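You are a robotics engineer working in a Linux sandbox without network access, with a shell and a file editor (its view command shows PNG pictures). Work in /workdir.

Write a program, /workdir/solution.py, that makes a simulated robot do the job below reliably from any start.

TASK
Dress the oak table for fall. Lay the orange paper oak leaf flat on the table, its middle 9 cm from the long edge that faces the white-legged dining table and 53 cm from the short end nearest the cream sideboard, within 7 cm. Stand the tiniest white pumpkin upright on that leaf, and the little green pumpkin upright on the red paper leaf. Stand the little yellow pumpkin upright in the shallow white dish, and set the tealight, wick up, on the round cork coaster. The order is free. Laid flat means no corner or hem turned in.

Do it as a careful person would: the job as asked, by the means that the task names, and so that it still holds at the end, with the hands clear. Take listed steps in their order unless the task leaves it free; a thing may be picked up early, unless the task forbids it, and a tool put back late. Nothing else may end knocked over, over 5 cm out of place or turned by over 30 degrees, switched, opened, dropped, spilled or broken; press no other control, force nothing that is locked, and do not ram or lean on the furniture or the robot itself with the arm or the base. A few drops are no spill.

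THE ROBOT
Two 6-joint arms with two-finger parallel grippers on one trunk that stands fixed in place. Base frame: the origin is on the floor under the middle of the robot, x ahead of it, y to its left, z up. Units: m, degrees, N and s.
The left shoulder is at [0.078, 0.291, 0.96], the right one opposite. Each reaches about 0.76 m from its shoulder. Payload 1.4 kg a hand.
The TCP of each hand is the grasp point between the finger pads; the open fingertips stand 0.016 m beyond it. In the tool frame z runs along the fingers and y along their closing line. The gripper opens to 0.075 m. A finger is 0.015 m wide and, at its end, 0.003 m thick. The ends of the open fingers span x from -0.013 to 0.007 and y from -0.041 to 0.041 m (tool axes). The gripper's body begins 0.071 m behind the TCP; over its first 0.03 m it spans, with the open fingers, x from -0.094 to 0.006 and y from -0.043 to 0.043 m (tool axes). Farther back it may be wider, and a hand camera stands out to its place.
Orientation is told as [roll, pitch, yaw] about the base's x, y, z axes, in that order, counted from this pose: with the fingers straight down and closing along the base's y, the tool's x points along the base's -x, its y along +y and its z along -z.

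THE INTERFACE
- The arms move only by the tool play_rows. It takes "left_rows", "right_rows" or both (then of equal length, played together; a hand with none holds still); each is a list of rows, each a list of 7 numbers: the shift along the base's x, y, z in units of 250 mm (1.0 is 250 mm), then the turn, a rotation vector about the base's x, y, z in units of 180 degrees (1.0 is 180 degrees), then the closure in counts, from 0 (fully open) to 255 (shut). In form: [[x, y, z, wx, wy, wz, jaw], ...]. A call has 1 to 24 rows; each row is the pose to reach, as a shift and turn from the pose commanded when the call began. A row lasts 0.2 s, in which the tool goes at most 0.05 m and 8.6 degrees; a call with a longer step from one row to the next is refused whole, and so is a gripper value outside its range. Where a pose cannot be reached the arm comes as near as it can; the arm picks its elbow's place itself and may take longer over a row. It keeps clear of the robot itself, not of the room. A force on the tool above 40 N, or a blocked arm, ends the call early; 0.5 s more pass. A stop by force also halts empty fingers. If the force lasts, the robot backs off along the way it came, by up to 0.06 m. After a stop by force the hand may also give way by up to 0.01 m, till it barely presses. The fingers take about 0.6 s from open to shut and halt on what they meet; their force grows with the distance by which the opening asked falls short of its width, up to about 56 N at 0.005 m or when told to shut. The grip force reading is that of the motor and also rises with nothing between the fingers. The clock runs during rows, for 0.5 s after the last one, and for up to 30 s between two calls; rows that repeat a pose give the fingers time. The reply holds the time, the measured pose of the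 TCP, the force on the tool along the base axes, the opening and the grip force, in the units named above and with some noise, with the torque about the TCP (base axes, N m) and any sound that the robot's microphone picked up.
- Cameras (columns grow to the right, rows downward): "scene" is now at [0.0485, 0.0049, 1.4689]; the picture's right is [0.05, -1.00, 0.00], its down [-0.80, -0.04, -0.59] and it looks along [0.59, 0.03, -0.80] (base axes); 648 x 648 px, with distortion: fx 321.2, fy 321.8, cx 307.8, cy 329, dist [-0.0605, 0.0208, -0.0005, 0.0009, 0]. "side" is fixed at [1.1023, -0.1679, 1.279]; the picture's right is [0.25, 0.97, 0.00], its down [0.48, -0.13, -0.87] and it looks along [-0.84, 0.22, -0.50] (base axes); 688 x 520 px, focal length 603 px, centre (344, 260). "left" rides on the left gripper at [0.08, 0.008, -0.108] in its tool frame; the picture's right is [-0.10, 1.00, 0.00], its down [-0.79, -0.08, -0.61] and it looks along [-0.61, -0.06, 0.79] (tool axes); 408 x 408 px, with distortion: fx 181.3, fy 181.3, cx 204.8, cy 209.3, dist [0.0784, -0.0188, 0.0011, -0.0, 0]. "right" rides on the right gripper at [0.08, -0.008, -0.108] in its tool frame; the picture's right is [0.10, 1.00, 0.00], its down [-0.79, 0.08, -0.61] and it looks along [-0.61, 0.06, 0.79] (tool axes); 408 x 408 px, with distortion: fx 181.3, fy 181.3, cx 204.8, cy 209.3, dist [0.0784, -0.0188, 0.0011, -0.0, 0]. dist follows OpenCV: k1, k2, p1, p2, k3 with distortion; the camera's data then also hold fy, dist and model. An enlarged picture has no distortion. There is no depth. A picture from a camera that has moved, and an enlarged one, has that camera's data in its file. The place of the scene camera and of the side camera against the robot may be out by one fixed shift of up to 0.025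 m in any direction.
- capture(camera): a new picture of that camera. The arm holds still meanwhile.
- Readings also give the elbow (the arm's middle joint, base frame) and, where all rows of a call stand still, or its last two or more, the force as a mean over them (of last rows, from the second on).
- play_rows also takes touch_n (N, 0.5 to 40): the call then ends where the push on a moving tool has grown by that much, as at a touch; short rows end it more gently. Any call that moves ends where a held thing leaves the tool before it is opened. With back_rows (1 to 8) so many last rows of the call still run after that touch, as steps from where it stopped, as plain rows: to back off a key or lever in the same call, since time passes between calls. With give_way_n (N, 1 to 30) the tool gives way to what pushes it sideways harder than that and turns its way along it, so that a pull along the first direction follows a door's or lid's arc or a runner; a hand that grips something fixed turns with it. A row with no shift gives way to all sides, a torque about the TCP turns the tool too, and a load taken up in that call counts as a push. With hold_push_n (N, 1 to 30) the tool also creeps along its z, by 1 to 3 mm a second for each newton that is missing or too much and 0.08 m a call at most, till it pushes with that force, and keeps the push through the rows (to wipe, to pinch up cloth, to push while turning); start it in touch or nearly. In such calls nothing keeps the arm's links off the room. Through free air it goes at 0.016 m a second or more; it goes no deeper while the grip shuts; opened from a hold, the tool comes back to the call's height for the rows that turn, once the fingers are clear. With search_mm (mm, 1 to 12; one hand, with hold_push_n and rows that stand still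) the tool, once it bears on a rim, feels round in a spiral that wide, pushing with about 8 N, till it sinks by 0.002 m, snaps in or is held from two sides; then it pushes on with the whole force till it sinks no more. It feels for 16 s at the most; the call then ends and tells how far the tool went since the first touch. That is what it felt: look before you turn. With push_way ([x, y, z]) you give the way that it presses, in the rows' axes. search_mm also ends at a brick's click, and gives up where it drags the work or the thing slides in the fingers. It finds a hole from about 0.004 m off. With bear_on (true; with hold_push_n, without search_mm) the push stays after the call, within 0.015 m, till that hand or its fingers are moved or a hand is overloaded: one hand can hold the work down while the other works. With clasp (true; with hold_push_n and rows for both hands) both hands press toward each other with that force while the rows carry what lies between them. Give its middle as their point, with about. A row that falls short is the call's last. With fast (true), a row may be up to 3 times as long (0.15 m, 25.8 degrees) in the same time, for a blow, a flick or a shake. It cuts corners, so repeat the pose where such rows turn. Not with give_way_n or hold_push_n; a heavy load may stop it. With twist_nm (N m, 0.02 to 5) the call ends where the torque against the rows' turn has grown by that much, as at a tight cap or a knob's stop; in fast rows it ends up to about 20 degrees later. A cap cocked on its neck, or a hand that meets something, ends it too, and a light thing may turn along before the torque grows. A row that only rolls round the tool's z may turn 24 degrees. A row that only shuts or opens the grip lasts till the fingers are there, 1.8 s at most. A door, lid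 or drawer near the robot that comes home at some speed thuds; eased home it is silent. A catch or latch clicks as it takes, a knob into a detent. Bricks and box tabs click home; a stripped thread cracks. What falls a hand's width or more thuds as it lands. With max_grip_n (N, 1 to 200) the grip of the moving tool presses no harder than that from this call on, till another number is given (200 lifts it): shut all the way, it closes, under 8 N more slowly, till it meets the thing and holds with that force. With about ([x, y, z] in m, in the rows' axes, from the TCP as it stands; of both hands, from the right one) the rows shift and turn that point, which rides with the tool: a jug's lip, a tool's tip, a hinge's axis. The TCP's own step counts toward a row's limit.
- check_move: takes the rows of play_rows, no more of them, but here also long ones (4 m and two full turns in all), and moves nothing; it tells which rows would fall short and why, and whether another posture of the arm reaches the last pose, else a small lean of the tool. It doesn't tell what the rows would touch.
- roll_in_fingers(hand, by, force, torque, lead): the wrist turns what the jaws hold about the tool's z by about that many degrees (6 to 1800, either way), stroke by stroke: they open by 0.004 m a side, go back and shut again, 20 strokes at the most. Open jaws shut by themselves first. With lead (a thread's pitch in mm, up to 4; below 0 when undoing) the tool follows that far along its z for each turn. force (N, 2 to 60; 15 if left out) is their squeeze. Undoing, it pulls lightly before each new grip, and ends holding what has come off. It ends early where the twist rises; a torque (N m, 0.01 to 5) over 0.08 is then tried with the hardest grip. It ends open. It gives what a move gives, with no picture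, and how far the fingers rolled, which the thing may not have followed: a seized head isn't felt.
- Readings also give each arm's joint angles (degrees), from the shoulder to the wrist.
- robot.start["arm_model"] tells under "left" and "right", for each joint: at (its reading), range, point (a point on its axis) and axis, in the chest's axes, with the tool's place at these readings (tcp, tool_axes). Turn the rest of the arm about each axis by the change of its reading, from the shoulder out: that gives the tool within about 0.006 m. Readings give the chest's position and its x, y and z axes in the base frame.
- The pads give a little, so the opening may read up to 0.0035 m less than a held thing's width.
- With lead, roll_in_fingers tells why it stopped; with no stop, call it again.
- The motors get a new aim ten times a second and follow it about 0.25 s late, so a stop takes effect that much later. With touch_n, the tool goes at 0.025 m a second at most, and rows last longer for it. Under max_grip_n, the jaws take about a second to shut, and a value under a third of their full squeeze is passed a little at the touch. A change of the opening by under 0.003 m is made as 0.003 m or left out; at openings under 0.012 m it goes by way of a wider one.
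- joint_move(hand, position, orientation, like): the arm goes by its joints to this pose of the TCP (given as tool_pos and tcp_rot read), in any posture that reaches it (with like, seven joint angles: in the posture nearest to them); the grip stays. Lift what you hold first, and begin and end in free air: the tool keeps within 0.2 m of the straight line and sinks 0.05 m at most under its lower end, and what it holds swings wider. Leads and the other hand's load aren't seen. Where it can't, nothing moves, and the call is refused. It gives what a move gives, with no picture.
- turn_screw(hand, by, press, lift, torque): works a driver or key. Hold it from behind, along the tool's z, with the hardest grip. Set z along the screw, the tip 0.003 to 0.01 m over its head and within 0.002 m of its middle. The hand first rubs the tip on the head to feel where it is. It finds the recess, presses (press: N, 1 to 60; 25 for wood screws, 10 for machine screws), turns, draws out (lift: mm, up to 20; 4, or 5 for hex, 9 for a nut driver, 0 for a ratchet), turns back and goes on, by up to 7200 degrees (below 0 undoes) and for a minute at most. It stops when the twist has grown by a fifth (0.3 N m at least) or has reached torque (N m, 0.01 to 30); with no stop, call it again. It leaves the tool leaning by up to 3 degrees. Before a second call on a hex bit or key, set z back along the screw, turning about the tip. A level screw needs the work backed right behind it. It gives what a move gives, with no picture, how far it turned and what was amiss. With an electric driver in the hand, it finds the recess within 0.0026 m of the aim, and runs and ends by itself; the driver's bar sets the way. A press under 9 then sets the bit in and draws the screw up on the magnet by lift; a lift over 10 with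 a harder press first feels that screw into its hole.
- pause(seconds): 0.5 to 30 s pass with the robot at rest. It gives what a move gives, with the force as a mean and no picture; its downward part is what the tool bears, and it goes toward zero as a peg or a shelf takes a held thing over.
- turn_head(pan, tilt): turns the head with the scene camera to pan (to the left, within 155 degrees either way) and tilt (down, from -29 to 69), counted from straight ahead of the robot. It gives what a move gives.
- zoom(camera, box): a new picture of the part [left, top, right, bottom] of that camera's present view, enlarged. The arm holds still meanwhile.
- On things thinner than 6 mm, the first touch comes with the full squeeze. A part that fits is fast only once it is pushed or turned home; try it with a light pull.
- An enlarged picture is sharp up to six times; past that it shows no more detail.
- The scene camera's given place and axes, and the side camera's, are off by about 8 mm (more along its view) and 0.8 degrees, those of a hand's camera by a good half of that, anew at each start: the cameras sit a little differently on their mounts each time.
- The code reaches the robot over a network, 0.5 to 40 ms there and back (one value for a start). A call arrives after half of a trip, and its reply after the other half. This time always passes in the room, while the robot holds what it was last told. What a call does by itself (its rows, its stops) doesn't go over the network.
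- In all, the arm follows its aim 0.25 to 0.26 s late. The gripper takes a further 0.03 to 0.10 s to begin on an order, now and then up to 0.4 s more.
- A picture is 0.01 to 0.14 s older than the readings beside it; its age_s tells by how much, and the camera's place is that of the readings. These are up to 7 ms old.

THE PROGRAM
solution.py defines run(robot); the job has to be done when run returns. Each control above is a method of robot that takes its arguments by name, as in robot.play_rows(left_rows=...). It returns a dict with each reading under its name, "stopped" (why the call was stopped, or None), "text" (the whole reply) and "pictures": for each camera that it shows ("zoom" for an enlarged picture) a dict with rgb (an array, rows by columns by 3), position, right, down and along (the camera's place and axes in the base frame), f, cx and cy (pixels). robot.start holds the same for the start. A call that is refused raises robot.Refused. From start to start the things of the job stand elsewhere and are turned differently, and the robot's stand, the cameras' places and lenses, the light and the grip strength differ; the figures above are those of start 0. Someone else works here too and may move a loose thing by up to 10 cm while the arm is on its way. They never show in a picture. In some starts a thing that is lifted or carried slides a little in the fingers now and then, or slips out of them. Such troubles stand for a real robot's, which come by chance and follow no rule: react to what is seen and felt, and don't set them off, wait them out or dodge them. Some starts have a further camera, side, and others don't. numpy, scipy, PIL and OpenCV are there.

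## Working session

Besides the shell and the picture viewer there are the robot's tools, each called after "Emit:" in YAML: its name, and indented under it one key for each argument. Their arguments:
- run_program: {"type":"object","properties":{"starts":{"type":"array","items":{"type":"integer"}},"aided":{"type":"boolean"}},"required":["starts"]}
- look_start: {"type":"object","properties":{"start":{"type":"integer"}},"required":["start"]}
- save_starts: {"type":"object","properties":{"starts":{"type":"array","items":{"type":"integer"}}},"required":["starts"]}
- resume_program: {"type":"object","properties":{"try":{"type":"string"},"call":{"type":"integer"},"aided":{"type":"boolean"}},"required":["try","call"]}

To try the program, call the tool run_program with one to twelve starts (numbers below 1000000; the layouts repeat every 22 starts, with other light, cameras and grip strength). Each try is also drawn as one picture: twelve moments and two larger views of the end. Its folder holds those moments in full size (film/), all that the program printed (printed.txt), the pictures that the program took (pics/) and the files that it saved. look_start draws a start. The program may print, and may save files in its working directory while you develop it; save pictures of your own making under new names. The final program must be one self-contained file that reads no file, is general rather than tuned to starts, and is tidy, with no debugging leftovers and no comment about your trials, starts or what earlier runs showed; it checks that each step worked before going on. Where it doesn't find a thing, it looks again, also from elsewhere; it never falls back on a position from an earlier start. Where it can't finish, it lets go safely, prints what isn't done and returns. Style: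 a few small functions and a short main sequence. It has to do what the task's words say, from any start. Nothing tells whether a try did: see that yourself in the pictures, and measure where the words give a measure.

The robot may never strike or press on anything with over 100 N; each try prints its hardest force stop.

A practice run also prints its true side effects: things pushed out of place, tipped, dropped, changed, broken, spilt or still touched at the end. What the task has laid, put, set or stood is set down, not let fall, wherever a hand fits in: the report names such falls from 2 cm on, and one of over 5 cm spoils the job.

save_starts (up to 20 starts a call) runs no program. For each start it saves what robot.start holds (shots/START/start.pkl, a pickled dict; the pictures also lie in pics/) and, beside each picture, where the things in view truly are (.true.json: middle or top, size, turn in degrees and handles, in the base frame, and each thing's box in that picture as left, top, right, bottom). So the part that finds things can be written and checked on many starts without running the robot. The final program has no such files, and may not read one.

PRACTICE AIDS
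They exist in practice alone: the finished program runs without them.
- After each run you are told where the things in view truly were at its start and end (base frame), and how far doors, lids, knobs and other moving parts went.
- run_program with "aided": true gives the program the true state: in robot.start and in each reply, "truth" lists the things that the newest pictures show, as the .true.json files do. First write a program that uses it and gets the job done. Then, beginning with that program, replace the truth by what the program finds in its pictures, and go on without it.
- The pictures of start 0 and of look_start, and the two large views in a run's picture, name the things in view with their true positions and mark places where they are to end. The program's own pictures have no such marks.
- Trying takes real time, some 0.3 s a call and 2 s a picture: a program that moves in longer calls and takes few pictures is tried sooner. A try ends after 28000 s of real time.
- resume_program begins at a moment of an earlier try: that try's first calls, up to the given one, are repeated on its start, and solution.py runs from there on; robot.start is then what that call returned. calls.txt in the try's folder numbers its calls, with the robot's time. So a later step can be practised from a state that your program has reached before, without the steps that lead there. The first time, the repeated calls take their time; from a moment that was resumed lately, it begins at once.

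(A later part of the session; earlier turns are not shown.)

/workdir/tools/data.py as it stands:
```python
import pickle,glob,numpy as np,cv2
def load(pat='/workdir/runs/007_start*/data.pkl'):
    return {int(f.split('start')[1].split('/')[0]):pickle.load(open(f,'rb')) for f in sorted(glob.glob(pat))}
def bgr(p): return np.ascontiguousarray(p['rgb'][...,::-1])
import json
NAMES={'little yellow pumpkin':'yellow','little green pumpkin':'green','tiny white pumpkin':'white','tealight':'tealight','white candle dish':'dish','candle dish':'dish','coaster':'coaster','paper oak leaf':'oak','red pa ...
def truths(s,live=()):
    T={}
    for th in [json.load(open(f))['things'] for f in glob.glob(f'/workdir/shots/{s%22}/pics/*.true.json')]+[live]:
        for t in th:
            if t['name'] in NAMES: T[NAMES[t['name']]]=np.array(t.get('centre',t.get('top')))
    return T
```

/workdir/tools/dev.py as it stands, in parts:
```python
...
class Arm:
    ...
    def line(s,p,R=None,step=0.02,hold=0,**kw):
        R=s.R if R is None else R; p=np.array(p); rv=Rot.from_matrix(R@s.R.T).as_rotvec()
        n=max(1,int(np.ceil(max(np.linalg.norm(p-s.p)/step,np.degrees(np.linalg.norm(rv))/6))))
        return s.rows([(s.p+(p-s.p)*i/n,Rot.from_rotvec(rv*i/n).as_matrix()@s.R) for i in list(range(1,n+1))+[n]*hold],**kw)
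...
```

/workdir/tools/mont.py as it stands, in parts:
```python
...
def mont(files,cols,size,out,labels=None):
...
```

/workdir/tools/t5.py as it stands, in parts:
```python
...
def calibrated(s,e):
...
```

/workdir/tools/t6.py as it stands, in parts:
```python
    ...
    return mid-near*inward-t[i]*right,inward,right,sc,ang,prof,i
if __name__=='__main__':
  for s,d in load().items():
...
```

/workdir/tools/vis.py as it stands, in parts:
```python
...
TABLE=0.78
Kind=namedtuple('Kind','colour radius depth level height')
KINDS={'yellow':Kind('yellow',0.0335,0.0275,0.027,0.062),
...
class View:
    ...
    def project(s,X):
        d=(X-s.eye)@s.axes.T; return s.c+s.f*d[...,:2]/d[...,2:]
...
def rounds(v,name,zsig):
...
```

View /workdir/view/a.png

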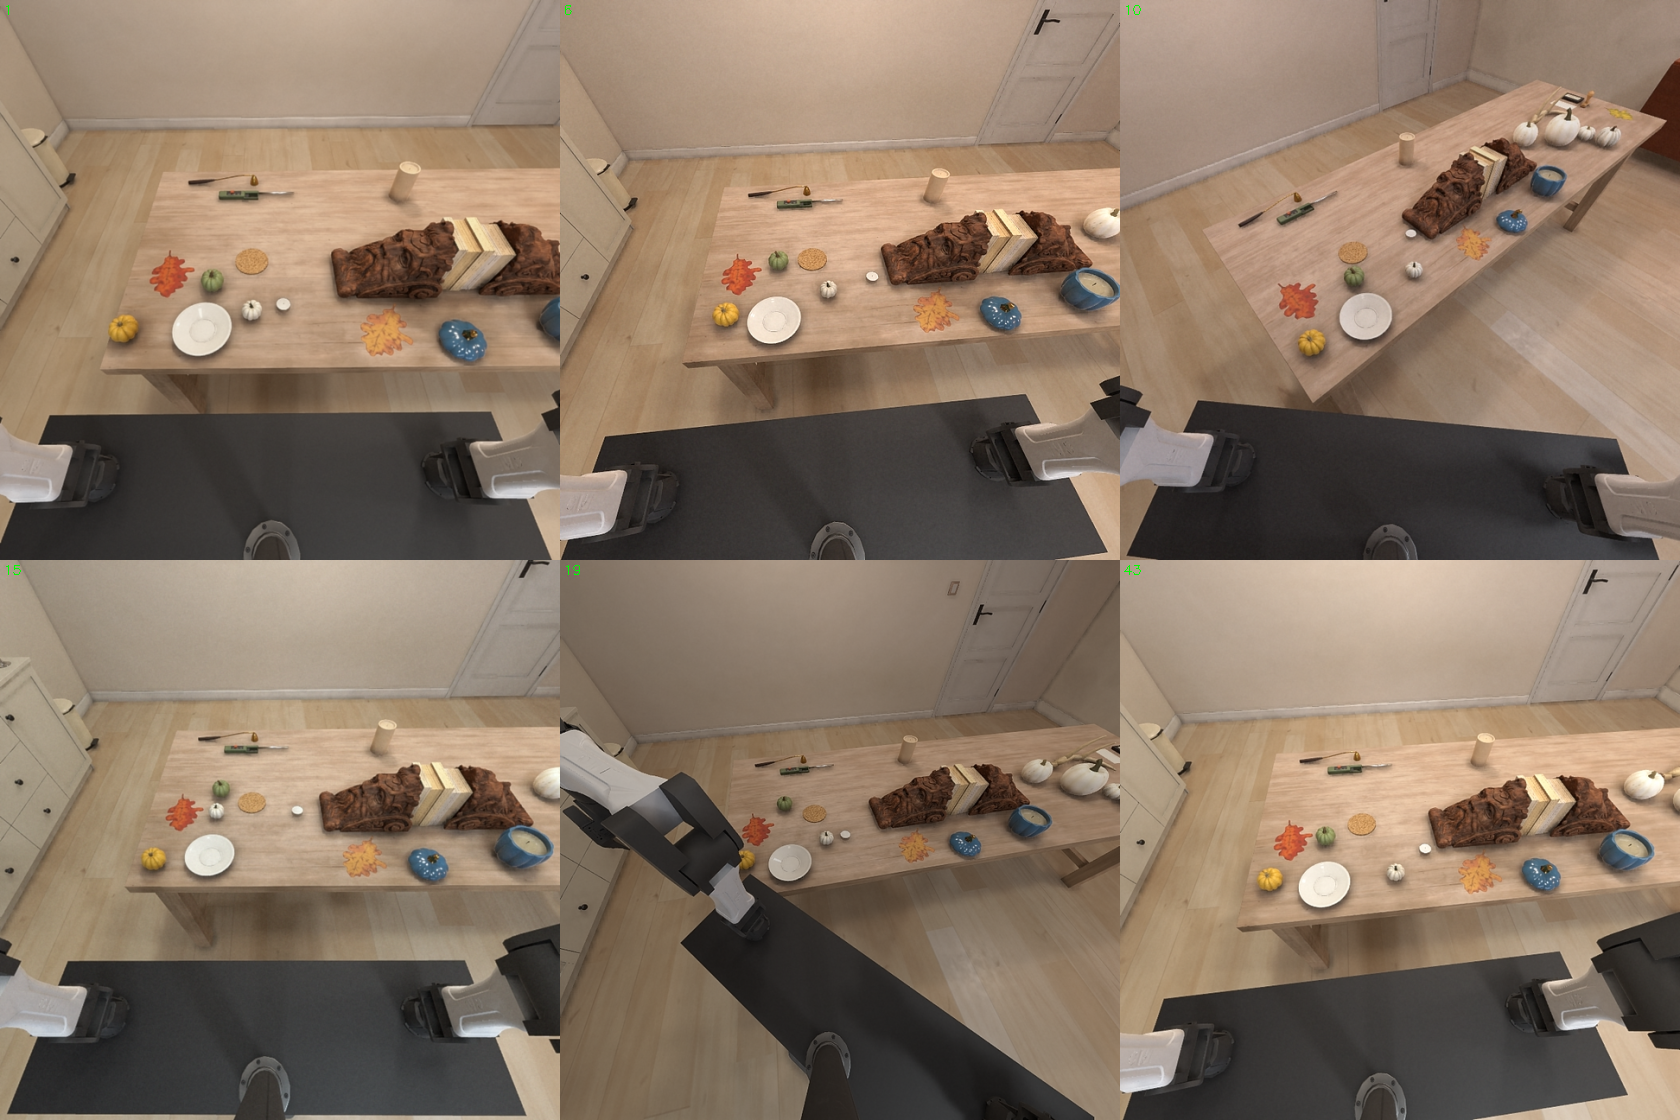

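```bash
cd /workdir/tools; cat > t7.py <<'E'
from data import *; from vis import *; from k import *; from t5 import calibrated
np.set_printoptions(precision=2,suppress=True,linewidth=200)
A=load()
for s in (1,6):
    for h,a,b in A[s]['J'][:8]: print(s,h,a.round(0),(a-b).round(2))
allJ=np.array([a-b for s in A for h,a,b in A[s]['J']]); print(np.percentile(allJ,[5,25,50,75,95],axis=0))
for s in A:
    v,x=calibrated(s,A[s]['D'][2]); o=[]
    for k in (1,2,3):
        v=View(A[s]['D'][k]['pic'],np.array([0.6,0.2]),0.3)
        for n in ('dish','coaster'):
            c=rounds(v,n,1.0); o.append((TABLE+KINDS[n].level-c[0][1][2])*1000 if c else np.nan)
    print(s,'z shift',round(x[5]*1000,1),'from size',np.array(o)-x[5]*1000)
for q in ([0,-10,95,70,0,0],[0,5,85,75,0,0],[0,-20,100,70,0,0],[0,-25,105,60,0,0]): print(q,fk('left',np.array(q,float))[0],fk('left',np.array(q,float))[2].tolist())
E
python3 t7.py; python3 -c "
import pickle
for s in (0,10,19):
    d=pickle.load(open(f'/workdir/shots/{s}/start.pkl','rb')); print(d['head pan, tilt'], list(d))
import scipy,numpy,cv2,sys; print(scipy.__version__,numpy.__version__,cv2.__version__,sys.version)"
```

```text
1 left [ 12.   4. 112.  49.  -0.  -0.] [-0.18  1.01 -0.22  0.01  0.29 -0.3 ]
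1 left [ 12.  10. 118.  38.  -0.   0.] [-0.15  0.55 -0.12  0.16  0.18 -0.27]
1 left [-1. 48. 48. 69.  0. -0.] [ 0.14  0.87 -0.69 -0.08 -0.05  0.17]
1 left [-1. 51. 55. 60.  0. -0.] [ 0.12  0.12  1.63 -1.25 -0.07  0.25]
1 left [-17.  42.  58.  64.  -0.   0.] [-0.07  0.29 -0.23 -0.26  0.15  0.17]
1 left [-17.  45.  64.  55.  -0.   0.] [-0.11  0.2   1.27 -0.97  0.14  0.23]
1 left [-35.  32.  75.  58.   0.   0.] [-0.21  0.16 -0.1  -0.56 -0.09 -0.04]
1 left [-35.  36.  80.  49.   0.   0.] [-0.16  0.28  1.08 -0.86 -0.1   0.01]
6 left [-7. 20. 93. 52. -0.  0.] [-0.16  0.79 -0.57 -0.31  0.16 -0.22]
6 left [-7. 24. 98. 43. -0.  0.] [-0.12  0.53  0.01  0.05  0.18 -0.27]
6 left [-6. 64. 19. 77.  0. -0.] [  0.02   5.57 -10.37   4.8    0.2   -0.01]
6 left [-6. 63. 31. 65.  0. -0.] [-0.05  3.06 -4.07  2.01  0.19  0.02]
6 left [-18.  50.  52.  43.   0.  -0.] [-0.14  0.79 -0.99  0.4   0.04 -0.05]
6 left [-18.  57.  49.  39.   0.  -0.] [-0.1   1.38 -1.35 -0.43  0.02 -0.02]
6 right [30. 59. 28. 78.  0. -0.] [-0.12  0.3   0.42  0.58  0.02 -0.06]
6 right [30. 59. 40. 66. -0. -0.] [ 0.09 -1.98  2.46 -1.18 -0.04  0.15]
[[-0.3  -0.71 -1.36 -1.27 -0.1  -0.4 ]
 [-0.16  0.31 -0.82 -0.55  0.   -0.13]
 [-0.07  0.65 -0.23 -0.24  0.06 -0.04]
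 [ 0.06  0.91  0.38 -0.03  0.17  0.15]
 [ 0.16  1.31  1.61  0.45  0.24  0.26]]
1 z shift 12.9 from size [-17.81  19.02 -12.64   3.44  -8.77  -7.2 ]
10 z shift 1.9 from size [-3.19 20.68 -0.02  6.86  2.74  7.43]
15 z shift 13.9 from size [-21.5   49.64 -12.12  20.19  -5.24   2.33]
19 z shift 2.0 from size [-5.85 31.36 -2.98 16.29 -0.9   8.45]
36 z shift -0.9 from size [-16.57  44.36 -10.77  19.5   -5.32   7.34]
4 z shift 8.2 from size [-15.27  53.96  -8.41  24.68  -1.81   9.6 ]
43 z shift 20.4 from size [-11.21  42.56  -6.49  22.03  -1.97  10.44]
6 z shift -18.9 from size [-7.23 39.48 -2.84 23.13 -0.1  15.02]
[0, -10, 95, 70, 0, 0] [0.33 0.3  1.06] [[0.08, 0.3, 0.96], [0.03415688109593039, 0.3, 1.219989246795223], [0.2729952375635486, 0.3, 1.3011140856539039], [0.3042689889323604, 0.3, 1.2340473094131919]]
[0, 5, 85, 75, 0, 0] [0.37 0.3  1.04] [[0.08, 0.3, 0.96], [0.10300911608538176, 0.3, 1.2229954002962207], [0.34800911608538176, 0.3, 1.2829954002962207], [0.36716172542296827, 0.3, 1.2115168891508297]]
[0, -20, 100, 70, 0, 0] [0.3  0.3  1.08] [[0.08, 0.3, 0.96], [-0.010293317837976546, 0.3, 1.2080788518874799], [0.22056569098999862, 0.3, 1.3097111205966103], [0.25756569098999865, 0.3, 1.2456252407165618]]
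[0, -25, 105, 60, 0, 0] [0.32 0.3  1.09] [[0.08, 0.3, 0.96], [-0.03157122109954466, 0.3, 1.1992652557776755], [0.1992877877284305, 0.3, 1.300897524486806], [0.24685407084523442, 0.3, 1.2442102356960016]]
[3.0, 53.6] ['stopped', 'text', 'time', 'left_tool_pos', 'left_tcp_rot', 'left_wrist_force', 'left_torque', 'left_width', 'left_grip_force', 'left_joint angles', 'left_elbow', 'right_tool_pos', 'right_tcp_rot', 'right_wrist_force', 'right_torque', 'right_width', 'right_grip_force', 'right_joint angles', 'right_elbow', 'chest position', 'chest axes', 'head pan, tilt', 'pictures', 'arm_model']
[13.0, 52.1] ['stopped', 'text', 'time', 'left_tool_pos', 'left_tcp_rot', 'left_wrist_force', 'left_torque', 'left_width', 'left_grip_force', 'left_joint angles', 'left_elbow', 'right_tool_pos', 'right_tcp_rot', 'right_wrist_force', 'right_torque', 'right_width', 'right_grip_force', 'right_joint angles', 'right_elbow', 'chest position', 'chest axes', 'head pan, tilt', 'pictures', 'arm_model']
[36.2, 50.9] ['stopped', 'text', 'time', 'left_tool_pos', 'left_tcp_rot', 'left_wrist_force', 'left_torque', 'left_width', 'left_grip_force', 'left_joint angles', 'left_elbow', 'right_tool_pos', 'right_tcp_rot', 'right_wrist_force', 'right_torque', 'right_width', 'right_grip_force', 'right_joint angles', 'right_elbow', 'chest position', 'chest axes', 'head pan, tilt', 'pictures', 'arm_model']
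1.16.1 2.3.5 4.12.0 3.13.15 (main, Aug  5 2026, 12:25:43) [GCC 15.3.0]
```

```bash
cd /workdir/tools; cat > t8.py <<'E'
from data import *; from vis import *; from t5 import calibrated; from mont import mont
A=load(); ims=[]
for s,x0,y0 in ((1,0.4625,-0.189),(36,0.4625,-0.289)):
    v,x=calibrated(s,A[s]['D'][2]); pic=A[s]['D'][2]['pic']
    for xx in (x0,x0+0.183):
        ys,zs=np.meshgrid(np.arange(y0+0.06,y0-0.34,-0.001),np.arange(1.03,0.73,-0.001))
        U=v.project(np.dstack([ys*0+xx,ys,zs])).astype(np.float32); im=cv2.remap(bgr(pic),U[...,0],U[...,1],cv2.INTER_CUBIC)
        for z in range(0,250,50): cv2.line(im,(0,250-z),(999,250-z),(0,200,0))
        for y in range(0,350,50): cv2.line(im,(60+y,0),(60+y,999),(0,200,0))
        ims.append(im[:, :400])
mont(ims,4,400,'../view/a.png')
E
python3 t8.py
```

```text
(no output)
```

View /workdir/view/a.png

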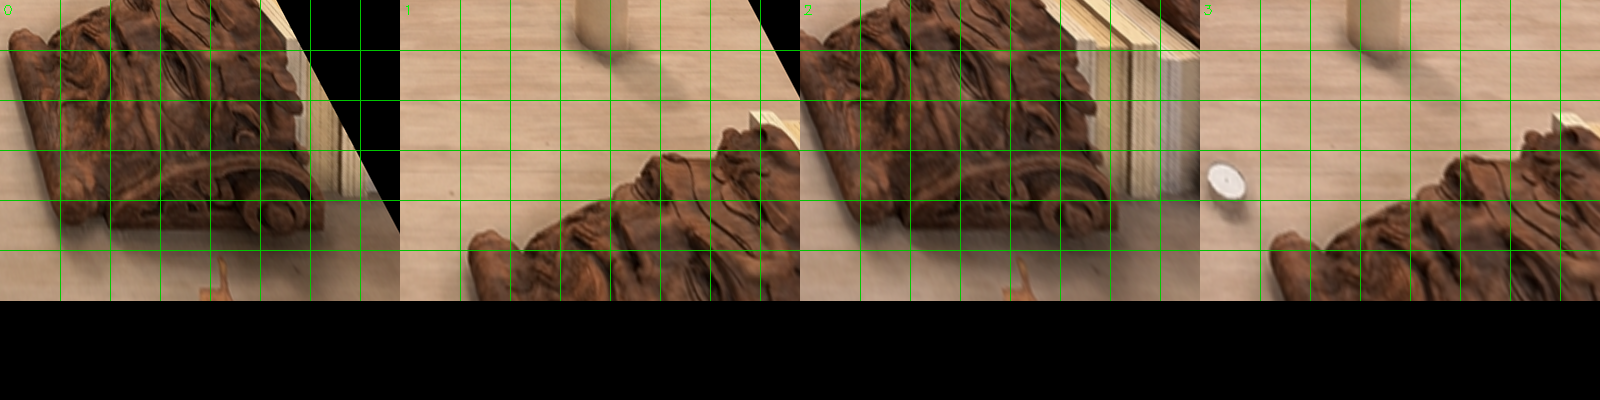

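```bash
cd /workdir; cat > main.py <<'E'
"""Dresses the oak table for fall.

The head camera surveys the table, the next job within reach is planned round the other things,
and a hand camera guides the last centimetres. The next survey shows whether the job has held;
if it has not, it is planned anew. Lengths are in metres, angles in degrees.
"""
from collections import namedtuple

import cv2
import numpy as np
from numpy.linalg import norm
from scipy import ndimage
from scipy.optimize import least_squares
from scipy.spatial import cKDTree
from scipy.spatial.transform import Rotation

# ------------------------------------------------------------------ the job

TABLE, TABLE_DEPTH = 0.78, 0.80
LEAF_FROM_EDGE, LEAF_FROM_END = 0.09, 0.53
UP = np.array([0.0, 0.0, 1.0])

# A thing's outline is a spheroid (radius, half its depth) whose middle is `level` over its foot.
Kind = namedtuple('Kind', 'colour radius depth level height')
KINDS = {
    'yellow pumpkin': Kind('yellow', 0.0335, 0.0275, 0.027, 0.062),
    'green pumpkin': Kind('green', 0.0315, 0.027, 0.026, 0.066),
    'white pumpkin': Kind('white', 0.026, 0.021, 0.021, 0.052),
    'tealight': Kind('white', 0.0185, 0.001, 0.015, 0.017),
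    'dish': Kind('white', 0.0745, 0.002, 0.019, 0.020),
    'coaster': Kind('cork', 0.05, 0.003, 0.004, 0.006),
    'oak leaf': Kind('orange', 0.065, 0, 0, 0),
    'red leaf': Kind('red', 0.065, 0, 0, 0),
}
SOLIDS = ('tealight', 'white pumpkin', 'green pumpkin', 'yellow pumpkin')

# Where a thing belongs, how high that seat is, how far off its middle the thing may be aimed
# and within what distance it counts as in place. Far jobs come first, while the way is free.
Job = namedtuple('Job', 'base seat slack within')
JOBS = {
    'tealight': Job('coaster', 0.006, 0.020, 0.030),
    'green pumpkin': Job('red leaf', 0.0, 0.016, 0.030),
    'oak leaf': Job('leaf spot', 0.0, 0.036, 0.050),
    'white pumpkin': Job('oak leaf', 0.0, 0.016, 0.030),
    'yellow pumpkin': Job('dish', 0.006, 0.004, 0.025),
}


class Trouble(Exception):
    """A step has not gone as planned; the hand is empty."""


def flat(vector):
    return vector * (1 - UP)


def unit(vector):
    return vector / np.maximum(norm(vector, axis=-1, keepdims=True), 1e-9)


def heading(vector):
    return np.degrees(np.arctan2(vector[..., 1], vector[..., 0]))


# ------------------------------------------------------------------ the arms
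# Joints: azimuth, shoulder, elbow, wrist pitch, wrist sway, roll.

SHOULDERS = {'left': np.array([0.06, 0.3, 0.96]), 'right': np.array([0.06, -0.3, 0.96])}
OFFSET, UPPER_ARM, FOREARM, WRIST_LINK, STRAIGHT = 0.02, 0.264, 0.2522, 0.074, 13.76
SPAN = 0.513
WRIST = np.array([-0.044, 0, -0.1663])
FINGERS_DOWN = np.diag([-1.0, 1.0, -1.0])
JOINT_LOW = np.array([-140, -84, 0, -84, -84, -114])
JOINT_HIGH = np.array([140, 114, 170, 84, 84, 114])
FOLDED = np.array([0.0, -10, 95, 70, 0, 0])
OPEN, GRIP_FORCE = 0.075, 10
FRICTION = np.array([0.15, 0.3, 0.8, 0.5, 0.12, 0.2])


def turn(axis, degrees):
    cos, sin = np.cos(np.radians(degrees)), np.sin(np.radians(degrees))
    matrix, i, j = np.zeros(np.shape(cos) + (3, 3)), (axis + 1) % 3, (axis + 2) % 3
    matrix[..., axis, axis], matrix[..., i, i], matrix[..., j, j] = 1, cos, cos
    matrix[..., j, i], matrix[..., i, j] = sin, -sin
    return matrix


def attitude(yaw, tilt, roll=0.0):
    """Tool axes with the fingers tilted from straight down toward the heading `yaw`."""
    return turn(2, yaw) @ turn(1, -tilt) @ FINGERS_DOWN @ turn(2, roll)


def joints_for(side, tcp, axes):
    """The joints that come nearest to a pose, and by how much the arm could stretch further."""
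    wrist = tcp + axes @ WRIST - SHOULDERS[side]
    azimuth = heading(wrist)
    local = turn(2, -azimuth) @ axes
    pitch = np.arctan2(-local[..., 2, 2], local[..., 0, 2])
    out = norm(wrist[..., :2], axis=-1) - OFFSET - WRIST_LINK * np.cos(pitch)
    up = wrist[..., 2] + WRIST_LINK * np.sin(pitch)
    span = np.clip(np.hypot(out, up), 0.1, SPAN)
    bend = np.arccos((span ** 2 - UPPER_ARM ** 2 - FOREARM ** 2) / (2 * UPPER_ARM * FOREARM))
    shoulder = np.arctan2(out, up) - np.arcsin(FOREARM * np.sin(bend) / span)
    elbow = bend + np.radians(STRAIGHT)
    rest = [shoulder, elbow, pitch + np.pi / 2 - shoulder - elbow,
            np.arcsin(np.clip(local[..., 1, 2], -1, 1)),
            np.arctan2(local[..., 1, 0], local[..., 1, 1])]
    return np.stack([azimuth, *np.degrees(rest)], -1), SPAN - np.hypot(out, up)


def links(side, joints):
    """The places of the elbow, the pitch joint and the wrist."""
    azimuth, shoulder, elbow, pitch = np.moveaxis(joints, -1, 0)[:4]
    plane = turn(2, azimuth)
    places = [SHOULDERS[side] + OFFSET * plane[..., 0]]
    for length, lean in ((UPPER_ARM, shoulder), (FOREARM, shoulder + elbow - STRAIGHT),
                         (WRIST_LINK, shoulder + elbow + pitch)):
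        places.append(places[-1] + length * (plane @ turn(1, lean))[..., 2])
    return places[1:]


def pose_of(side, joints):
    axes = (turn(2, joints[..., 0]) @ turn(1, joints[..., 1:4].sum(-1) - 90)
            @ turn(2, joints[..., 4]) @ turn(1, 90) @ turn(2, joints[..., 5]))
    return links(side, joints)[-1] - axes @ WRIST, axes


def between(start, end, count=12):
    """Poses along the straight way from one pose to another."""
    share = np.linspace(0, 1, count)[:, None]
    swing = Rotation.from_matrix(end[1] @ start[1].T).as_rotvec()
    return (start[0] + share * (end[0] - start[0]),
            Rotation.from_rotvec(share * swing).as_matrix() @ start[1])


class Arm:
    """One arm. Its aim leads each joint by that joint's friction, which it learns as it moves."""

    def __init__(self, robot, side):
        self.robot, self.side, self.reply = robot, side, robot.start
        self.aim, self.jaw = self.pose(), 0
        self.sag, self.friction = np.array([0, 0.6, 0, -0.2, 0, 0]), FRICTION.copy()
        self.mount_errors = []

    def pose(self):
        angles = self.reply[self.side + '_tcp_rot']
        axes = Rotation.from_euler('xyz', angles, degrees=True).as_matrix() @ FINGERS_DOWN
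        return np.array(self.reply[self.side + '_tool_pos']), axes

    def joints(self):
        return joints_for(self.side, *self.pose())[0]

    def width(self):
        return self.reply[self.side + '_width']

    def play(self, aims, **options):
        for first in range(0, len(aims), 24):
            tcp, axes = pose_of(self.side, aims[first:first + 24])
            swing = Rotation.from_matrix(axes @ self.aim[1].T).as_rotvec() / np.pi
            rows = np.c_[(tcp - self.aim[0]) / 0.25, swing].tolist()
            options[self.side + '_rows'] = [row + [self.jaw] for row in rows]
            self.reply, self.aim = self.robot.play_rows(**options), (tcp[-1], axes[-1])
            if self.reply['stopped']:
                reason = self.reply['stopped']
                self.regain_aim()
                raise Trouble(f'the {self.side} arm was stopped: {reason}')

    def regain_aim(self, rise=0.0):
        """Commands an absolute pose, since the one that rows count from is unknown."""
        tcp, axes = self.pose()
        joints = joints_for(self.side, tcp + rise * UP, axes)[0]
        self.aim = pose_of(self.side, np.clip(joints, JOINT_LOW, JOINT_HIGH))
        angles = Rotation.from_matrix(self.aim[1] @ FINGERS_DOWN).as_euler('xyz', degrees=True)
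        self.reply = self.robot.joint_move(hand=self.side, position=self.aim[0].tolist(),
                                           orientation=angles.tolist())

    def follow(self, waypoints, stride=0.03, free=True):
        """Goes through joint postures, by at most `stride` a row."""
        corners = np.clip([self.joints(), *waypoints], JOINT_LOW - 3, JOINT_HIGH + 3)
        fine = np.concatenate([np.linspace(a, b, 10) for a, b in zip(corners, corners[1:])])
        tcp, axes = pose_of(self.side, fine)
        swings = Rotation.from_matrix(axes[1:] @ axes[:-1].transpose(0, 2, 1)).magnitude()
        rows = np.r_[0, np.maximum(norm(np.diff(tcp, axis=0), axis=1) / stride,
                                   np.degrees(swings) / 5.5).cumsum()]
        marks = np.linspace(0, rows[-1], int(rows[-1]) + 2)
        path = np.transpose([np.interp(marks, rows, joint) for joint in fine.T])
        ways = np.clip(np.diff(path, axis=0) / 0.06, -1, 1)
        self.play(path[1:] + self.sag + self.friction * ways)
        if free:
            short = np.clip(path[-1] - self.joints(), -0.5, 0.5) * (abs(ways[-1]) == 1)
            self.sag = np.clip(self.sag + short / 2, -1.2, 1.2)
            self.friction = np.clip(self.friction + ways[-1] * short / 2, 0, 2 * FRICTION)

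    def line(self, *poses, **options):
        legs = [joints_for(self.side, *between(a, b))[0][1:]
                for a, b in zip((self.pose(), *poses), poses)]
        self.follow(np.concatenate(legs), **options)

    def feel_down(self, tcp, axes, depth, step=0.003):
        """Sinks in small steps until the hand is held up; says whether it was."""
        for sunk in np.arange(step, depth + step, step):
            before = self.pose()[0][2]
            self.line((tcp - sunk * UP, axes), free=False)
            now = self.pose()[0][2]
            if before - now < step / 3 and now - (tcp[2] - sunk) > step:
                return True
        return False

    def set_fingers(self, opening):
        """Eases the aim to where the arm is, then moves the fingers."""
        resting = self.joints()[None] + self.sag
        self.play(resting)
        self.jaw = int(round(255 * (1 - opening / OPEN)))
        self.play(resting, max_grip_n=GRIP_FORCE)

    def unfold(self, tcp, axes):
        """Swings round folded, then comes down on a pose from above."""
        above = joints_for(self.side, tcp + 0.05 * UP, axes)[0]
        self.follow([np.r_[above[0], FOLDED[1:]], above, joints_for(self.side, tcp, axes)[0]])

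    def park(self):
        """Rises, folds and swings out of the head camera's view."""
        tcp, axes = self.pose()
        above = joints_for(self.side, tcp + np.clip(TABLE + 0.17 - tcp[2], 0, 0.2) * UP, axes)[0]
        aside = 125 * np.sign(SHOULDERS[self.side][1])
        self.jaw = 0 if tcp[2] > TABLE + 0.08 else self.jaw
        self.follow([above, np.r_[above[0], FOLDED[1:]], np.r_[aside, FOLDED[1:]]])

    def picture(self, box=(0, 0, 408, 408)):
        self.reply = self.robot.zoom(camera=self.side, box=list(box))
        return self.reply['pictures']['zoom']

    def check_camera(self):
        """Measures how the camera sits on its mount by the open fingertips."""
        error = mount_error(self.picture((104, 150, 304, 350)), *self.pose(), self.width())
        if error is not None:
            self.mount_errors.append(error)

    def look(self):
        picture, (tcp, axes) = self.picture(), self.pose()
        error = np.median(self.mount_errors, 0) if self.mount_errors else np.zeros(3)
        return View(picture, axes @ error, tcp)


# ------------------------------------------------------------------ seeing
# Colours are log(R/G), log(G/B) and log brightness, less those of the table's wood.
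# Each has a rule for its pixels, its typical hue and how far a patch may be from that.

COLOURS = {
    'white': (lambda a, b, v: (a + 0.6 * b < -0.075) & (b < 0.04) & (a > -0.3) & (v > -0.6),
              (-0.12, -0.09), 0.09),
    'green': (lambda a, b, v: (a - 0.5 * b < -0.13) & (b > 0.05) & (v > -1.3), (-0.18, 0.23), 0.12),
    'yellow': (lambda a, b, v: (b > 0.25) & (a < 0.12 + 0.15 * b) & (a > -0.05), (0.09, 0.72), 0.22),
    'cork': (lambda a, b, v: (b + 0.5 * a > 0.16) & (a > -0.02) & (a < 0.28) & (v > -0.8),
             (0.08, 0.28), 0.08),
    'orange': (lambda a, b, v: (a + 0.5 * b > 0.18) & (a < 0.34) & (v > -0.6), (0.2, 0.29), 0.1),
    'red': (lambda a, b, v: (a > 0.3) & (v > -0.8), (0.54, 0.18), 0.18),
}
Sighting = namedtuple('Sighting', 'quality place')


def disc(size):
    return cv2.getStructuringElement(cv2.MORPH_ELLIPSE, (size, size))


def outline_of(mask):
    contours = cv2.findContours(mask.astype(np.uint8), cv2.RETR_EXTERNAL, cv2.CHAIN_APPROX_NONE)[0]
    return max(contours, key=len)[:, 0]


class Camera:
    """The geometry of an undistorted picture whose stated place is out by `shift`."""

    def __init__(self, picture, shift=0):
        self.eye = np.array(picture['position']) + shift
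        self.axes = np.array([picture['right'], picture['down'], picture['along']])
        self.focal, self.centre = picture['f'], np.array([picture['cx'], picture['cy']])

    def rays(self, pixels):
        slopes = (pixels - self.centre) / self.focal
        return unit(np.concatenate([slopes, np.ones_like(slopes[..., :1])], -1) @ self.axes)

    def on_plane(self, pixels, height=TABLE):
        rays = self.rays(pixels)
        return self.eye + rays * (height - self.eye[2]) / np.minimum(rays[..., 2:], -1e-3)

    def project(self, points):
        local = (points - self.eye) @ self.axes.T
        return self.centre + self.focal * local[..., :2] / np.maximum(local[..., 2:], 1e-3)

    def sample(self, image, points, outside):
        pixels = self.project(points).astype(np.float32)
        return cv2.remap(image, pixels, None, cv2.INTER_LINEAR, borderValue=(outside,) * 3)


class View(Camera):
    """A picture with its colours set against the wood that shows round a given point."""

    def __init__(self, picture, shift, around):
        super().__init__(picture, shift)
        log = np.log(cv2.GaussianBlur(picture['rgb'].astype(np.float32), (0, 0), 0.8) + 4)
        a, b, v = log[..., 0] - log[..., 1], log[..., 1] - log[..., 2], log.mean(2)
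        ground = self.on_plane(np.dstack(np.indices(a.shape)[::-1]))
        wood = ((norm(flat(ground - around), axis=2) < 0.3) & (v > 4.1)
                & (a > 0.08) & (a < 0.3) & (b > 0.06) & (b < 0.35))
        self.tone = np.dstack([a, b, v])
        self.tone -= np.median(self.tone[wood], 0) if wood.any() else np.float32([0.19, 0.19, 5])
        robot = (self.tone[..., 2] < -0.9) & (self.tone[..., 1] < 0)
        self.blind = np.pad(cv2.dilate(robot.astype(np.uint8), disc(7))[2:-2, 2:-2], 2,
                            constant_values=1)

    def patches(self, colour):
        rule, hue, tolerance = COLOURS[colour]
        mask = rule(*self.tone.transpose(2, 0, 1)).astype(np.uint8)
        count, labels, stats, _ = cv2.connectedComponentsWithStats(
            cv2.morphologyEx(mask, cv2.MORPH_OPEN, disc(3)))
        for patch in (labels == i for i in range(1, count) if stats[i, cv2.CC_STAT_AREA] > 40):
            if norm(np.median(self.tone[patch][:, :2], 0) - hue) < tolerance:
                yield patch

    def find(self, name, height_doubt=0.001):
        """All that looks like the thing, the best first."""
        kind = KINDS[name]
        found = [sighting for patch in self.patches(kind.colour) for sighting in
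                 (self.fit_round(patch, kind, height_doubt) if kind.height else self.fit_leaf(patch))]
        return sorted(found, key=lambda sighting: -sighting.quality)

    def fit_leaf(self, patch):
        shape = cv2.moments(self.on_plane(outline_of(patch))[:, :2].astype(np.float32))
        if 0.003 < shape['m00'] < 0.016:
            middle = np.array([shape['m10'] / shape['m00'], shape['m01'] / shape['m00'], TABLE])
            yield Sighting(1 - abs(shape['m00'] / 0.01 - 1), middle)

    def fit_round(self, patch, kind, height_doubt):
        """Fits the kind's outline to a patch; the quality is the share of it that is seen."""
        patch = ndimage.binary_fill_holes(cv2.morphologyEx(patch.astype(np.uint8), cv2.MORPH_CLOSE, disc(5)))
        edge = outline_of(patch)
        edge = edge[self.blind[edge[:, 1], edge[:, 0]] == 0]
        inside = cv2.distanceTransform(np.pad(patch, 1).astype(np.uint8), cv2.DIST_L2, 5)[1:-1, 1:-1].copy()
        height, stretch = TABLE + kind.level, np.array([1, 1, kind.radius / kind.depth])
        rays, tolerance = unit(self.rays(edge) * stretch), 0.06 * kind.radius

        def misses(place, rays):
            return (norm(np.cross((place - self.eye) * stretch, rays), axis=1) - kind.radius) / tolerance

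        for _ in range(3):
            _, thickness, _, pixel = cv2.minMaxLoc(inside)
            cv2.circle(inside, pixel, int(thickness * 1.3), 0, -1)
            place = self.on_plane(np.array(pixel), height)
            if not max(3.5, 0.2 * self.focal * kind.radius / norm(place - self.eye)) < thickness:
                continue
            for gate in (8, 3.3):
                near = rays[abs(misses(place, rays)) < gate]
                if len(near) >= 15:
                    place = least_squares(
                        lambda p: np.r_[misses(p, near), np.full(10, 0.3 * (p[2] - height) / height_doubt)],
                        place, loss='soft_l1', x_scale=0.01).x
            spokes = edge[abs(misses(place, rays)) < 1.6] - self.project(place)
            if abs(place[2] - height) < 0.012 + 2 * height_doubt:
                yield Sighting(len(set(heading(spokes) // 15)) / 24, place)

    def spot(self, name, expected, within, quality=0.5, height_doubt=0.006):
        """The thing's place if it shows near where it is expected, else None."""
        for sighting in self.find(name, height_doubt):
            if sighting.quality >= quality and norm(flat(sighting.place - expected)) < within:
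                return sighting.place
        return None


def mount_error(picture, tcp, axes, width):
    """The camera's shift, in tool axes, that puts the fingertips where they show; or None."""
    camera = Camera(picture)
    tips = tcp + np.array([[0.004, side * (width / 2 + 0.0035), 0.016] for side in (-1, 1)]) @ axes.T
    grey = cv2.GaussianBlur(picture['rgb'].astype(np.float32), (0, 0), 0.8).mean(2)
    expected, seen, half = camera.project(tips), [], int(0.1 * camera.focal)
    for corner in np.maximum(expected.astype(int) - half, 0):
        crop = grey[corner[1]:corner[1] + 3 * half, corner[0]:corner[0] + 2 * half]
        dark, light = np.percentile(crop, 3), np.median(crop[:half // 2])
        mask = cv2.morphologyEx((crop < (dark + light) / 2).astype(np.uint8), cv2.MORPH_OPEN, disc(3))
        if light < 2 * dark or mask[0].any() or not mask.any():
            return None
        edge = outline_of(mask)
        seen.append(corner + edge[edge[:, 1] <= edge[:, 1].min() + 1].mean(0))
    seen = np.array(seen)
    depth = (tips.mean(0) - camera.eye) @ camera.axes[2] * norm(np.diff(expected, axis=0)) / norm(np.diff(seen, axis=0))
    ray = camera.rays(seen.mean(0))
    error = (tips.mean(0) - camera.eye - ray * depth / (ray @ camera.axes[2])) @ axes
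    return error if norm(error) < 0.02 else None


def table_frame(view, places):
    """The table's near left corner and its axes: inward and to the right along the long edge."""
    middle = np.r_[places.mean(0)[:2], TABLE]
    tone = view.tone * np.float32([3, 3, 1])
    tone[(view.tone[..., 2] < -0.9) | (norm(view.tone[..., :2], axis=2) > 0.15)] = np.nan

    def steps(outward, along, stretch):
        """Changes of tone across lines that lie ever further out, beyond all the things."""
        distances = ((places - middle) @ outward).max() + np.arange(0.015, 0.3, 0.002)
        tones = view.sample(tone, middle + distances[:, None, None] * outward + stretch[:, None] * along, np.nan)
        return distances[2:-2], np.clip(np.nan_to_num(tones[:-4] - tones[4:]), -0.09, 0.09).mean(1)

    edges = []
    for yaw in heading(middle) + np.arange(-70, 70):
        inward, right = (turn(2, yaw) * [1, -1, 1]).T[:2]
        distances, change = steps(-inward, right, np.arange(-0.3, 0.7, 0.01))
        edges.append((change[:, 2].max(), distances[change[:, 2].argmax()], inward, right))
    _, to_edge, inward, right = max(edges, key=lambda edge: edge[0])
    distances, change = steps(-right, inward, np.arange(0.02, 0.6, 0.005) - to_edge)
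    strength = norm(change, axis=1)
    first = np.argmax(strength > 0.5 * strength.max())
    to_end = distances[first + strength[first:first + 6].argmax()]
    return middle - to_edge * inward - to_end * right, np.array([inward, right])


def clutter_in(view, corner, axes, places):
    """Points that may be filled by things outside the job: all space that shows no bare wood.

    The carved bookend and the lid slope up from their left ends, which bounds the height there.
    """
    a, b, v = view.tone.transpose(2, 0, 1)
    mask = ((np.hypot(a, b) > 0.17) | (v < -0.75)).astype(np.uint8)
    for name, place in places.items():
        points = place + 1.25 * (shape_of(name) if name in SOLIDS else shape_of('dish') * [1, 1, 0] * KINDS[name].radius / 0.07)
        cv2.fillConvexPoly(mask, cv2.convexHull(view.project(points).astype(np.int32)), 0)
    mask = cv2.morphologyEx(cv2.morphologyEx(mask, cv2.MORPH_OPEN, disc(3)), cv2.MORPH_CLOSE, disc(9))
    cells = corner + np.dstack(np.mgrid[0.01:0.6:0.006, 0.02:1.1:0.006]) @ axes
    filled = view.sample(mask, cells, 0) > 0
    columns = np.arange(filled.shape[1])
    run = 0.006 * (columns - np.maximum.accumulate(np.where(filled, 0, columns), axis=1))
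    points = []
    for height in np.arange(0.005, 0.21, 0.01):
        filled &= (view.sample(mask, cells + height * UP, 0) > 0) & (height < 0.04 + 0.7 * run)
        points.append(cells[filled] + height * UP)
    return np.concatenate(points)


def shape_of(name):
    """Points that fill a thing, from its middle; of the dish only the rim."""
    kind = KINDS[name]
    points = np.mgrid[-0.076:0.077:0.004, -0.076:0.077:0.004, 0:0.07:0.004].reshape(3, -1).T
    points[:, 2] = kind.height - kind.level - points[:, 2]
    out, up = norm(points[:, :2], axis=1), points[:, 2]
    if 'pumpkin' in name:
        inside = (np.hypot(out / kind.radius, up / kind.depth) < 1.04) | (out < 0.007)
    else:
        inside = (out < kind.radius) & (out > kind.radius - 0.016)
    return points[inside & (up > -kind.level)]


class Scene:
    """Where the things of the job, the table and everything else on it are."""

    def __init__(self, places, corner, axes, clutter):
        self.places, self.corner, self.axes, self.clutter = places, corner, axes, clutter

    def place(self, name):
        if name == 'leaf spot':
            return self.corner + [LEAF_FROM_EDGE, LEAF_FROM_END] @ self.axes
        return self.places[name]

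    def shifted(self, by):
        places = {name: place + by for name, place in self.places.items()}
        return Scene(places, self.corner + by, self.axes, self.clutter + by)

    def changed(self, name, place):
        return Scene({**self.places, name: place}, self.corner, self.axes, self.clutter)

    def obstacles(self, but=None):
        things = [place + shape_of(name) for name, place in self.places.items()
                  if name != but and name in SOLIDS + ('dish',)]
        return cKDTree(np.concatenate([self.clutter, PLATFORM, *things]), balanced_tree=False)

    def off_base(self, name):
        """How far a thing is from where it belongs; infinite if either is not seen."""
        base = JOBS[name].base
        if name not in self.places or base not in (*self.places, 'leaf spot'):
            return np.inf
        return norm(flat(self.place(name) - self.place(base)))

    def open_jobs(self):
        return [name for name, job in JOBS.items() if self.off_base(name) > job.within]


class Head:
    """The head camera, whose stated place is corrected by what the hand cameras see."""

    def __init__(self, robot):
        self.robot, self.shift, self.frame = robot, np.zeros(3), None
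        self.pan = robot.start['head pan, tilt'][0]

    def view(self, box):
        picture = self.robot.zoom(camera='scene', box=[float(side) for side in box])['pictures']['zoom']
        return View(picture, self.shift, turn(2, self.pan) @ [0.55, 0, TABLE])

    def find_things(self):
        """Looks ahead, then closer and to both sides, until all things are found."""
        best = {}
        for aside, box in ((0, (110, 110, 538, 538)), (0, (90, 180, 370, 460)), (0, (280, 180, 560, 460)),
                           (25, (110, 110, 538, 538)), (-25, (110, 110, 538, 538))):
            self.robot.turn_head(pan=self.pan + aside, tilt=54)
            view = self.view(box)
            for name in KINDS:
                for sighting in view.find(name):
                    known = best.get(name, Sighting(0.55, None))
                    if norm(sighting.place[:2]) < 0.95 and sighting.quality > known.quality:
                        best[name] = sighting
            if all(name in best and best[name].quality > 0.7 for name in KINDS):
                break
        if aside:
            self.robot.turn_head(pan=self.pan, tilt=54)
        places = {name: sighting.place for name, sighting in best.items()}
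        for name, job in JOBS.items():
            if {name, job.base} <= set(places) and norm(flat(places[name] - places[job.base])) < 0.05:
                toward_eye = view.eye - places[name]
                places[name] = places[name] + toward_eye * job.seat / toward_eye[2]
        return places

    def face_work(self):
        """Turns to the things, and measures its height over them by the size of the dish."""
        places = self.find_things()
        self.pan = float(heading(np.mean([*places.values()], 0)))
        self.robot.turn_head(pan=self.pan, tilt=54)
        if 'dish' in places:
            pixel = np.clip(self.view((0, 0, 648, 648)).project(places['dish']), 75, 573)
            close = self.view([*(pixel - 75), *(pixel + 75)])
            dish = close.spot('dish', places['dish'], 0.05, 0.7, height_doubt=1.0)
            if dish is not None:
                self.shift[2] += np.clip(TABLE + KINDS['dish'].level - dish[2], -0.035, 0.035)

    def survey(self):
        places, whole = self.find_things(), self.view((0, 0, 648, 648))
        if self.frame is None:
            corner, axes = table_frame(whole, np.array([*places.values()]))
            self.frame = corner - flat(self.shift), axes
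        corner, axes = self.frame[0] + flat(self.shift), self.frame[1]
        return Scene(places, corner, axes, clutter_in(whole, corner, axes, places))

    def agree(self, scene, name, seen):
        """Takes over where a hand camera has seen a thing, and returns the scene to match."""
        gap = flat(seen - scene.place(name))
        self.shift += gap
        return scene.shifted(gap)


# ------------------------------------------------------------------ planning

PLATFORM = np.mgrid[0.035:0.156:0.01, -0.405:0.406:0.01, 0.793:0.894:0.02].reshape(3, -1).T
FINGERTIP = np.array([-0.003, 0, 0.016])
HOVER, ROOMY, TIGHT = 0.09, 0.012, 0.002

# How a hand works on a thing: the point of the tool that meets it, that point's height over the
# thing's foot, the fingers' opening and the rolls of the hand that are of use.
Hold = namedtuple('Hold', 'point height opening rolls')
# A planned step; `start` and `end` are poses of the tool, `goal` is where the thing's foot ends.
Step = namedtuple('Step', 'room action side name hold start end goal')


def grasp_of(name):
    if name == 'tealight':
        return Hold(np.array([-0.002, 0, 0.010]), 0.010, 0.06, [0])
    return Hold(np.array([-0.002, 0, 0.003]), KINDS[name].level + 0.001, OPEN, [0, -15, 15, -30, 30])


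def press_of(name):
    rolls = [0] if name == 'oak leaf' else [0, -45, 45, -70, 70, -90, 90]
    return Hold(FINGERTIP, KINDS[name].height, 0, rolls)


def hand_spheres(opening):
    """The fingers, the body, the wrist and the camera as rows of x, y, z, radius in tool axes."""
    finger = [(x, out, z, radius) for z, out, radius, spread in (
        (0.013, 0.002, 0.003, (-0.010, 0.004)), (-0.003, 0.004, 0.004, (-0.014, 0.002)),
        (-0.02, 0.006, 0.006, (-0.03, -0.015, 0)), (-0.04, 0.010, 0.009, (-0.055, -0.028, -0.003)),
        (-0.058, 0.013, 0.013, (-0.081, -0.044, -0.007))) for x in spread]
    spheres = [(x, side * (opening / 2 + out), z, radius) for x, out, z, radius in finger for side in (-1, 1)]
    spheres += [(x, y, -0.086, 0.016) for x in (-0.078, -0.044, -0.01) for y in (-0.027, 0.027)]
    spheres += [(-0.044, 0, -0.125, 0.037), (-0.044, 0, -0.166, 0.04)]
    spheres += [(x, 0, -0.12, 0.009) for x in (0.015, 0.04, 0.06)]
    return np.array(spheres + [(x, y, z, 0.012) for x, z in ((0.083, -0.112), (0.09, -0.121)) for y in (-0.01, 0.01)])


def room_at(side, tcp, axes, spheres, obstacles):
    """For each pose, the least of the gaps to the table and to obstacles and of the spare reach."""
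    joints, spare = joints_for(side, tcp, axes)
    centres = tcp[:, None] + spheres[:, :3] @ axes.transpose(0, 2, 1)
    radii = spheres[:, 3] + 0.02 * norm(spheres[:, :3], axis=1)
    over_table = (centres[..., 2] - radii - TABLE)[:, spheres[:, 2] < -0.03].min(1)
    room = np.minimum(np.minimum(spare + 0.005, over_table), 2 * ROOMY)
    room[((joints < JOINT_LOW) | (joints > JOINT_HIGH)).any(1)] = -1
    alive = room > 0
    elbow, pitch_joint, _ = links(side, joints[alive])
    forearm = pitch_joint[:, None] + np.linspace(0, 1, 6)[:, None] * (elbow - pitch_joint)[:, None]
    gaps = obstacles.query(np.concatenate([centres[alive], forearm], 1), distance_upper_bound=0.07)[0]
    room[alive] = np.minimum(room[alive], (gaps - np.r_[radii, np.full(6, 0.04)]).min(1))
    return room


def way_out(axes):
    """The direction in which a hand comes and goes: along its fingers, but steeply."""
    lean = flat(-axes[..., 2])
    lean = lean * np.minimum(1, 0.45 / np.maximum(norm(lean, axis=-1, keepdims=True), 1e-9))
    return lean + UP * np.sqrt(1 - (lean ** 2).sum(-1, keepdims=True))


def stances(side, foot, hold, obstacles):
    """Poses at a thing for all tilts, rolls and swings of the hand, with their room and merit."""
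    tilt, roll, swing = np.meshgrid(np.r_[5:40:5, 40:74:2], hold.rolls, np.arange(-90, 91, 10), indexing='ij')
    axes = attitude(heading(foot - SHOULDERS[side]) + swing, tilt, roll).reshape(-1, 3, 3)
    tcp = foot + hold.height * UP - axes @ hold.point
    room, spheres = np.ones(len(tcp)), hand_spheres(hold.opening)
    for back in np.linspace(0, HOVER, 4):
        alive = room > 0
        room[alive] = np.minimum(room[alive], room_at(
            side, (tcp + back * way_out(axes))[alive], axes[alive], spheres, obstacles))
    room = room.reshape(tilt.shape)
    merit = room - 1e-4 * abs(tilt - 20) - 1e-4 * abs(roll) - 4e-5 * abs(swing)
    return tcp.reshape(*tilt.shape, 3), axes.reshape(*tilt.shape, 3, 3), room, merit


def foot_of(scene, name):
    return scene.place(name) - KINDS[name].level * UP


def route(side, name, hold, start, end, obstacles):
    """The lowest clear way for a held thing between two poses, straight or by a detour; or None."""
    spheres = np.r_[hand_spheres(2 * KINDS[name].radius), [[*hold.point, KINDS[name].radius * 0.9]]]
    across = np.cross(unit(end[0] - start[0]), UP)
    for lift in (0.04, 0.07, 0.10, 0.13):
        first, last = ((tcp + lift * UP, axes) for tcp, axes in (start, end))
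        middle = [part[1] for part in between(first, last, 3)]
        ways = [[first, (middle[0] + aside * across, middle[1]), last] for aside in (0, 0.04, -0.04, 0.08, -0.08, 0.12, -0.12)]
        needed = min(ROOMY, *(room_at(side, *between(low, high, 2), spheres, obstacles).min() - 0.001
                              for low, high in ((start, first), (end, last))))
        for way in ways:
            if all(room_at(side, *between(a, b), spheres, obstacles).min() >= needed for a, b in zip(way, way[1:])):
                return way
    return None


def plan_carry(scene, name, goal, slack, sides):
    """The best way to carry a thing; the hand keeps its tilt and roll, so it stays upright."""
    hold, obstacles, options = grasp_of(name), scene.obstacles(but=name), []
    for side in sides:
        tcp, axes, room, merit = stances(side, foot_of(scene, name), hold, obstacles)
        for short in np.linspace(0, slack, 3) if room.max() >= TIGHT else ():
            spot = goal + short * unit(flat(SHOULDERS[side] - goal))
            end_tcp, end_axes, end_room, end_merit = stances(side, spot, hold, obstacles)
            ends = merit.max(2), end_merit.max(2)
            total = np.minimum(*ends) + 0.2 * np.add(*ends) - 0.25 * short
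            both = np.unravel_index(total.argmax(), total.shape)
            here, there = (*both, merit[both].argmax()), (*both, end_merit[both].argmax())
            options.append((total.max(), Step(min(room[here], end_room[there]), carry, side, name, hold,
                                              (tcp[here], axes[here]), (end_tcp[there], end_axes[there]), spot)))
    for _, step in sorted(options, key=lambda option: -option[0]):
        if step.room >= TIGHT and route(step.side, name, hold, step.start, step.end, obstacles):
            return step
    return None


def plan_slide(scene, name, goal, slack, sides):
    """The best way to slide a flat thing under the shut fingertips, which press ahead of its middle."""
    hold, obstacles, foot, options = press_of(name), scene.obstacles(but=name), foot_of(scene, name), []
    ahead = unit(goal - foot)
    for side in sides:
        tcp, axes, room, merit = stances(side, foot + 0.35 * KINDS[name].radius * ahead, hold, obstacles)
        tcp, axes, ease = tcp[room > 0], axes[room > 0], (merit - room)[room > 0]
        for short in np.linspace(0, slack, 4) if len(tcp) else ():
            way = np.linspace(0, 1, 10)[1:, None] * (goal - short * ahead - foot)
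            beside = obstacles.query(foot + way[3:] + 0.004 * UP)[0].min() - KINDS[name].radius
            least = np.min([room[room > 0], *(room_at(side, tcp + by, axes, hand_spheres(0), obstacles) for by in way[::2])], 0)
            least = np.minimum(least, beside + TIGHT)
            best = (least + ease).argmax()
            options.append((least[best] + ease[best] - 0.25 * short, Step(
                least[best], slide, side, name, hold, (tcp[best], axes[best]), (tcp[best] + way[-1], axes[best]), foot + way[-1])))
    options = [option for option in options if option[1].room >= TIGHT]
    return max(options, key=lambda option: option[0])[1] if options else None


def plan_job(scene, name):
    job = JOBS[name]
    if np.isinf(scene.off_base(name)) or job.base in scene.open_jobs():
        return None
    goal = flat(scene.place(job.base)) + (TABLE + job.seat) * UP
    if name == 'oak leaf':
        return plan_slide(scene, name, goal, job.slack, SHOULDERS)
    if any(norm(flat(scene.places[other] - goal)) < KINDS[name].radius + KINDS[other].radius
           for other in SOLIDS if other != name and other in scene.places):
        return None
    return plan_carry(scene, name, goal, job.slack, SHOULDERS)


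def free_spots(scene, name, toward):
    """Bare places on the table for a thing, the least roundabout first."""
    spots = scene.corner + np.mgrid[0.07:0.45:0.03, 0.07:0.7:0.03].reshape(2, -1).T @ scene.axes
    gaps = [norm(flat(spots - place), axis=1) - KINDS[other].radius for other, place in scene.places.items() if other != name]
    gaps += [scene.obstacles(but=name).query(spots)[0] - 0.02]
    spots = spots[np.min(gaps, 0) > KINDS[name].radius + 0.025]
    from_here = norm(flat(spots - scene.place(name)), axis=1)
    order = np.argsort(from_here + 0.7 * norm(flat(spots - toward), axis=1))
    return spots[order][from_here[order] > 0.03]


def plan_help(scene, name):
    """A move after which a job can be done: the thing into reach, or another out of the way."""
    if np.isinf(scene.off_base(name)) or JOBS[name].base in scene.open_jobs():
        return None
    here, there = scene.place(name), scene.place(JOBS[name].base)
    for helper in sorted(set(SOLIDS) & set(scene.places), key=lambda other: other != name):
        if helper != name and not plan_job(scene.changed(helper, -UP), name):
            continue
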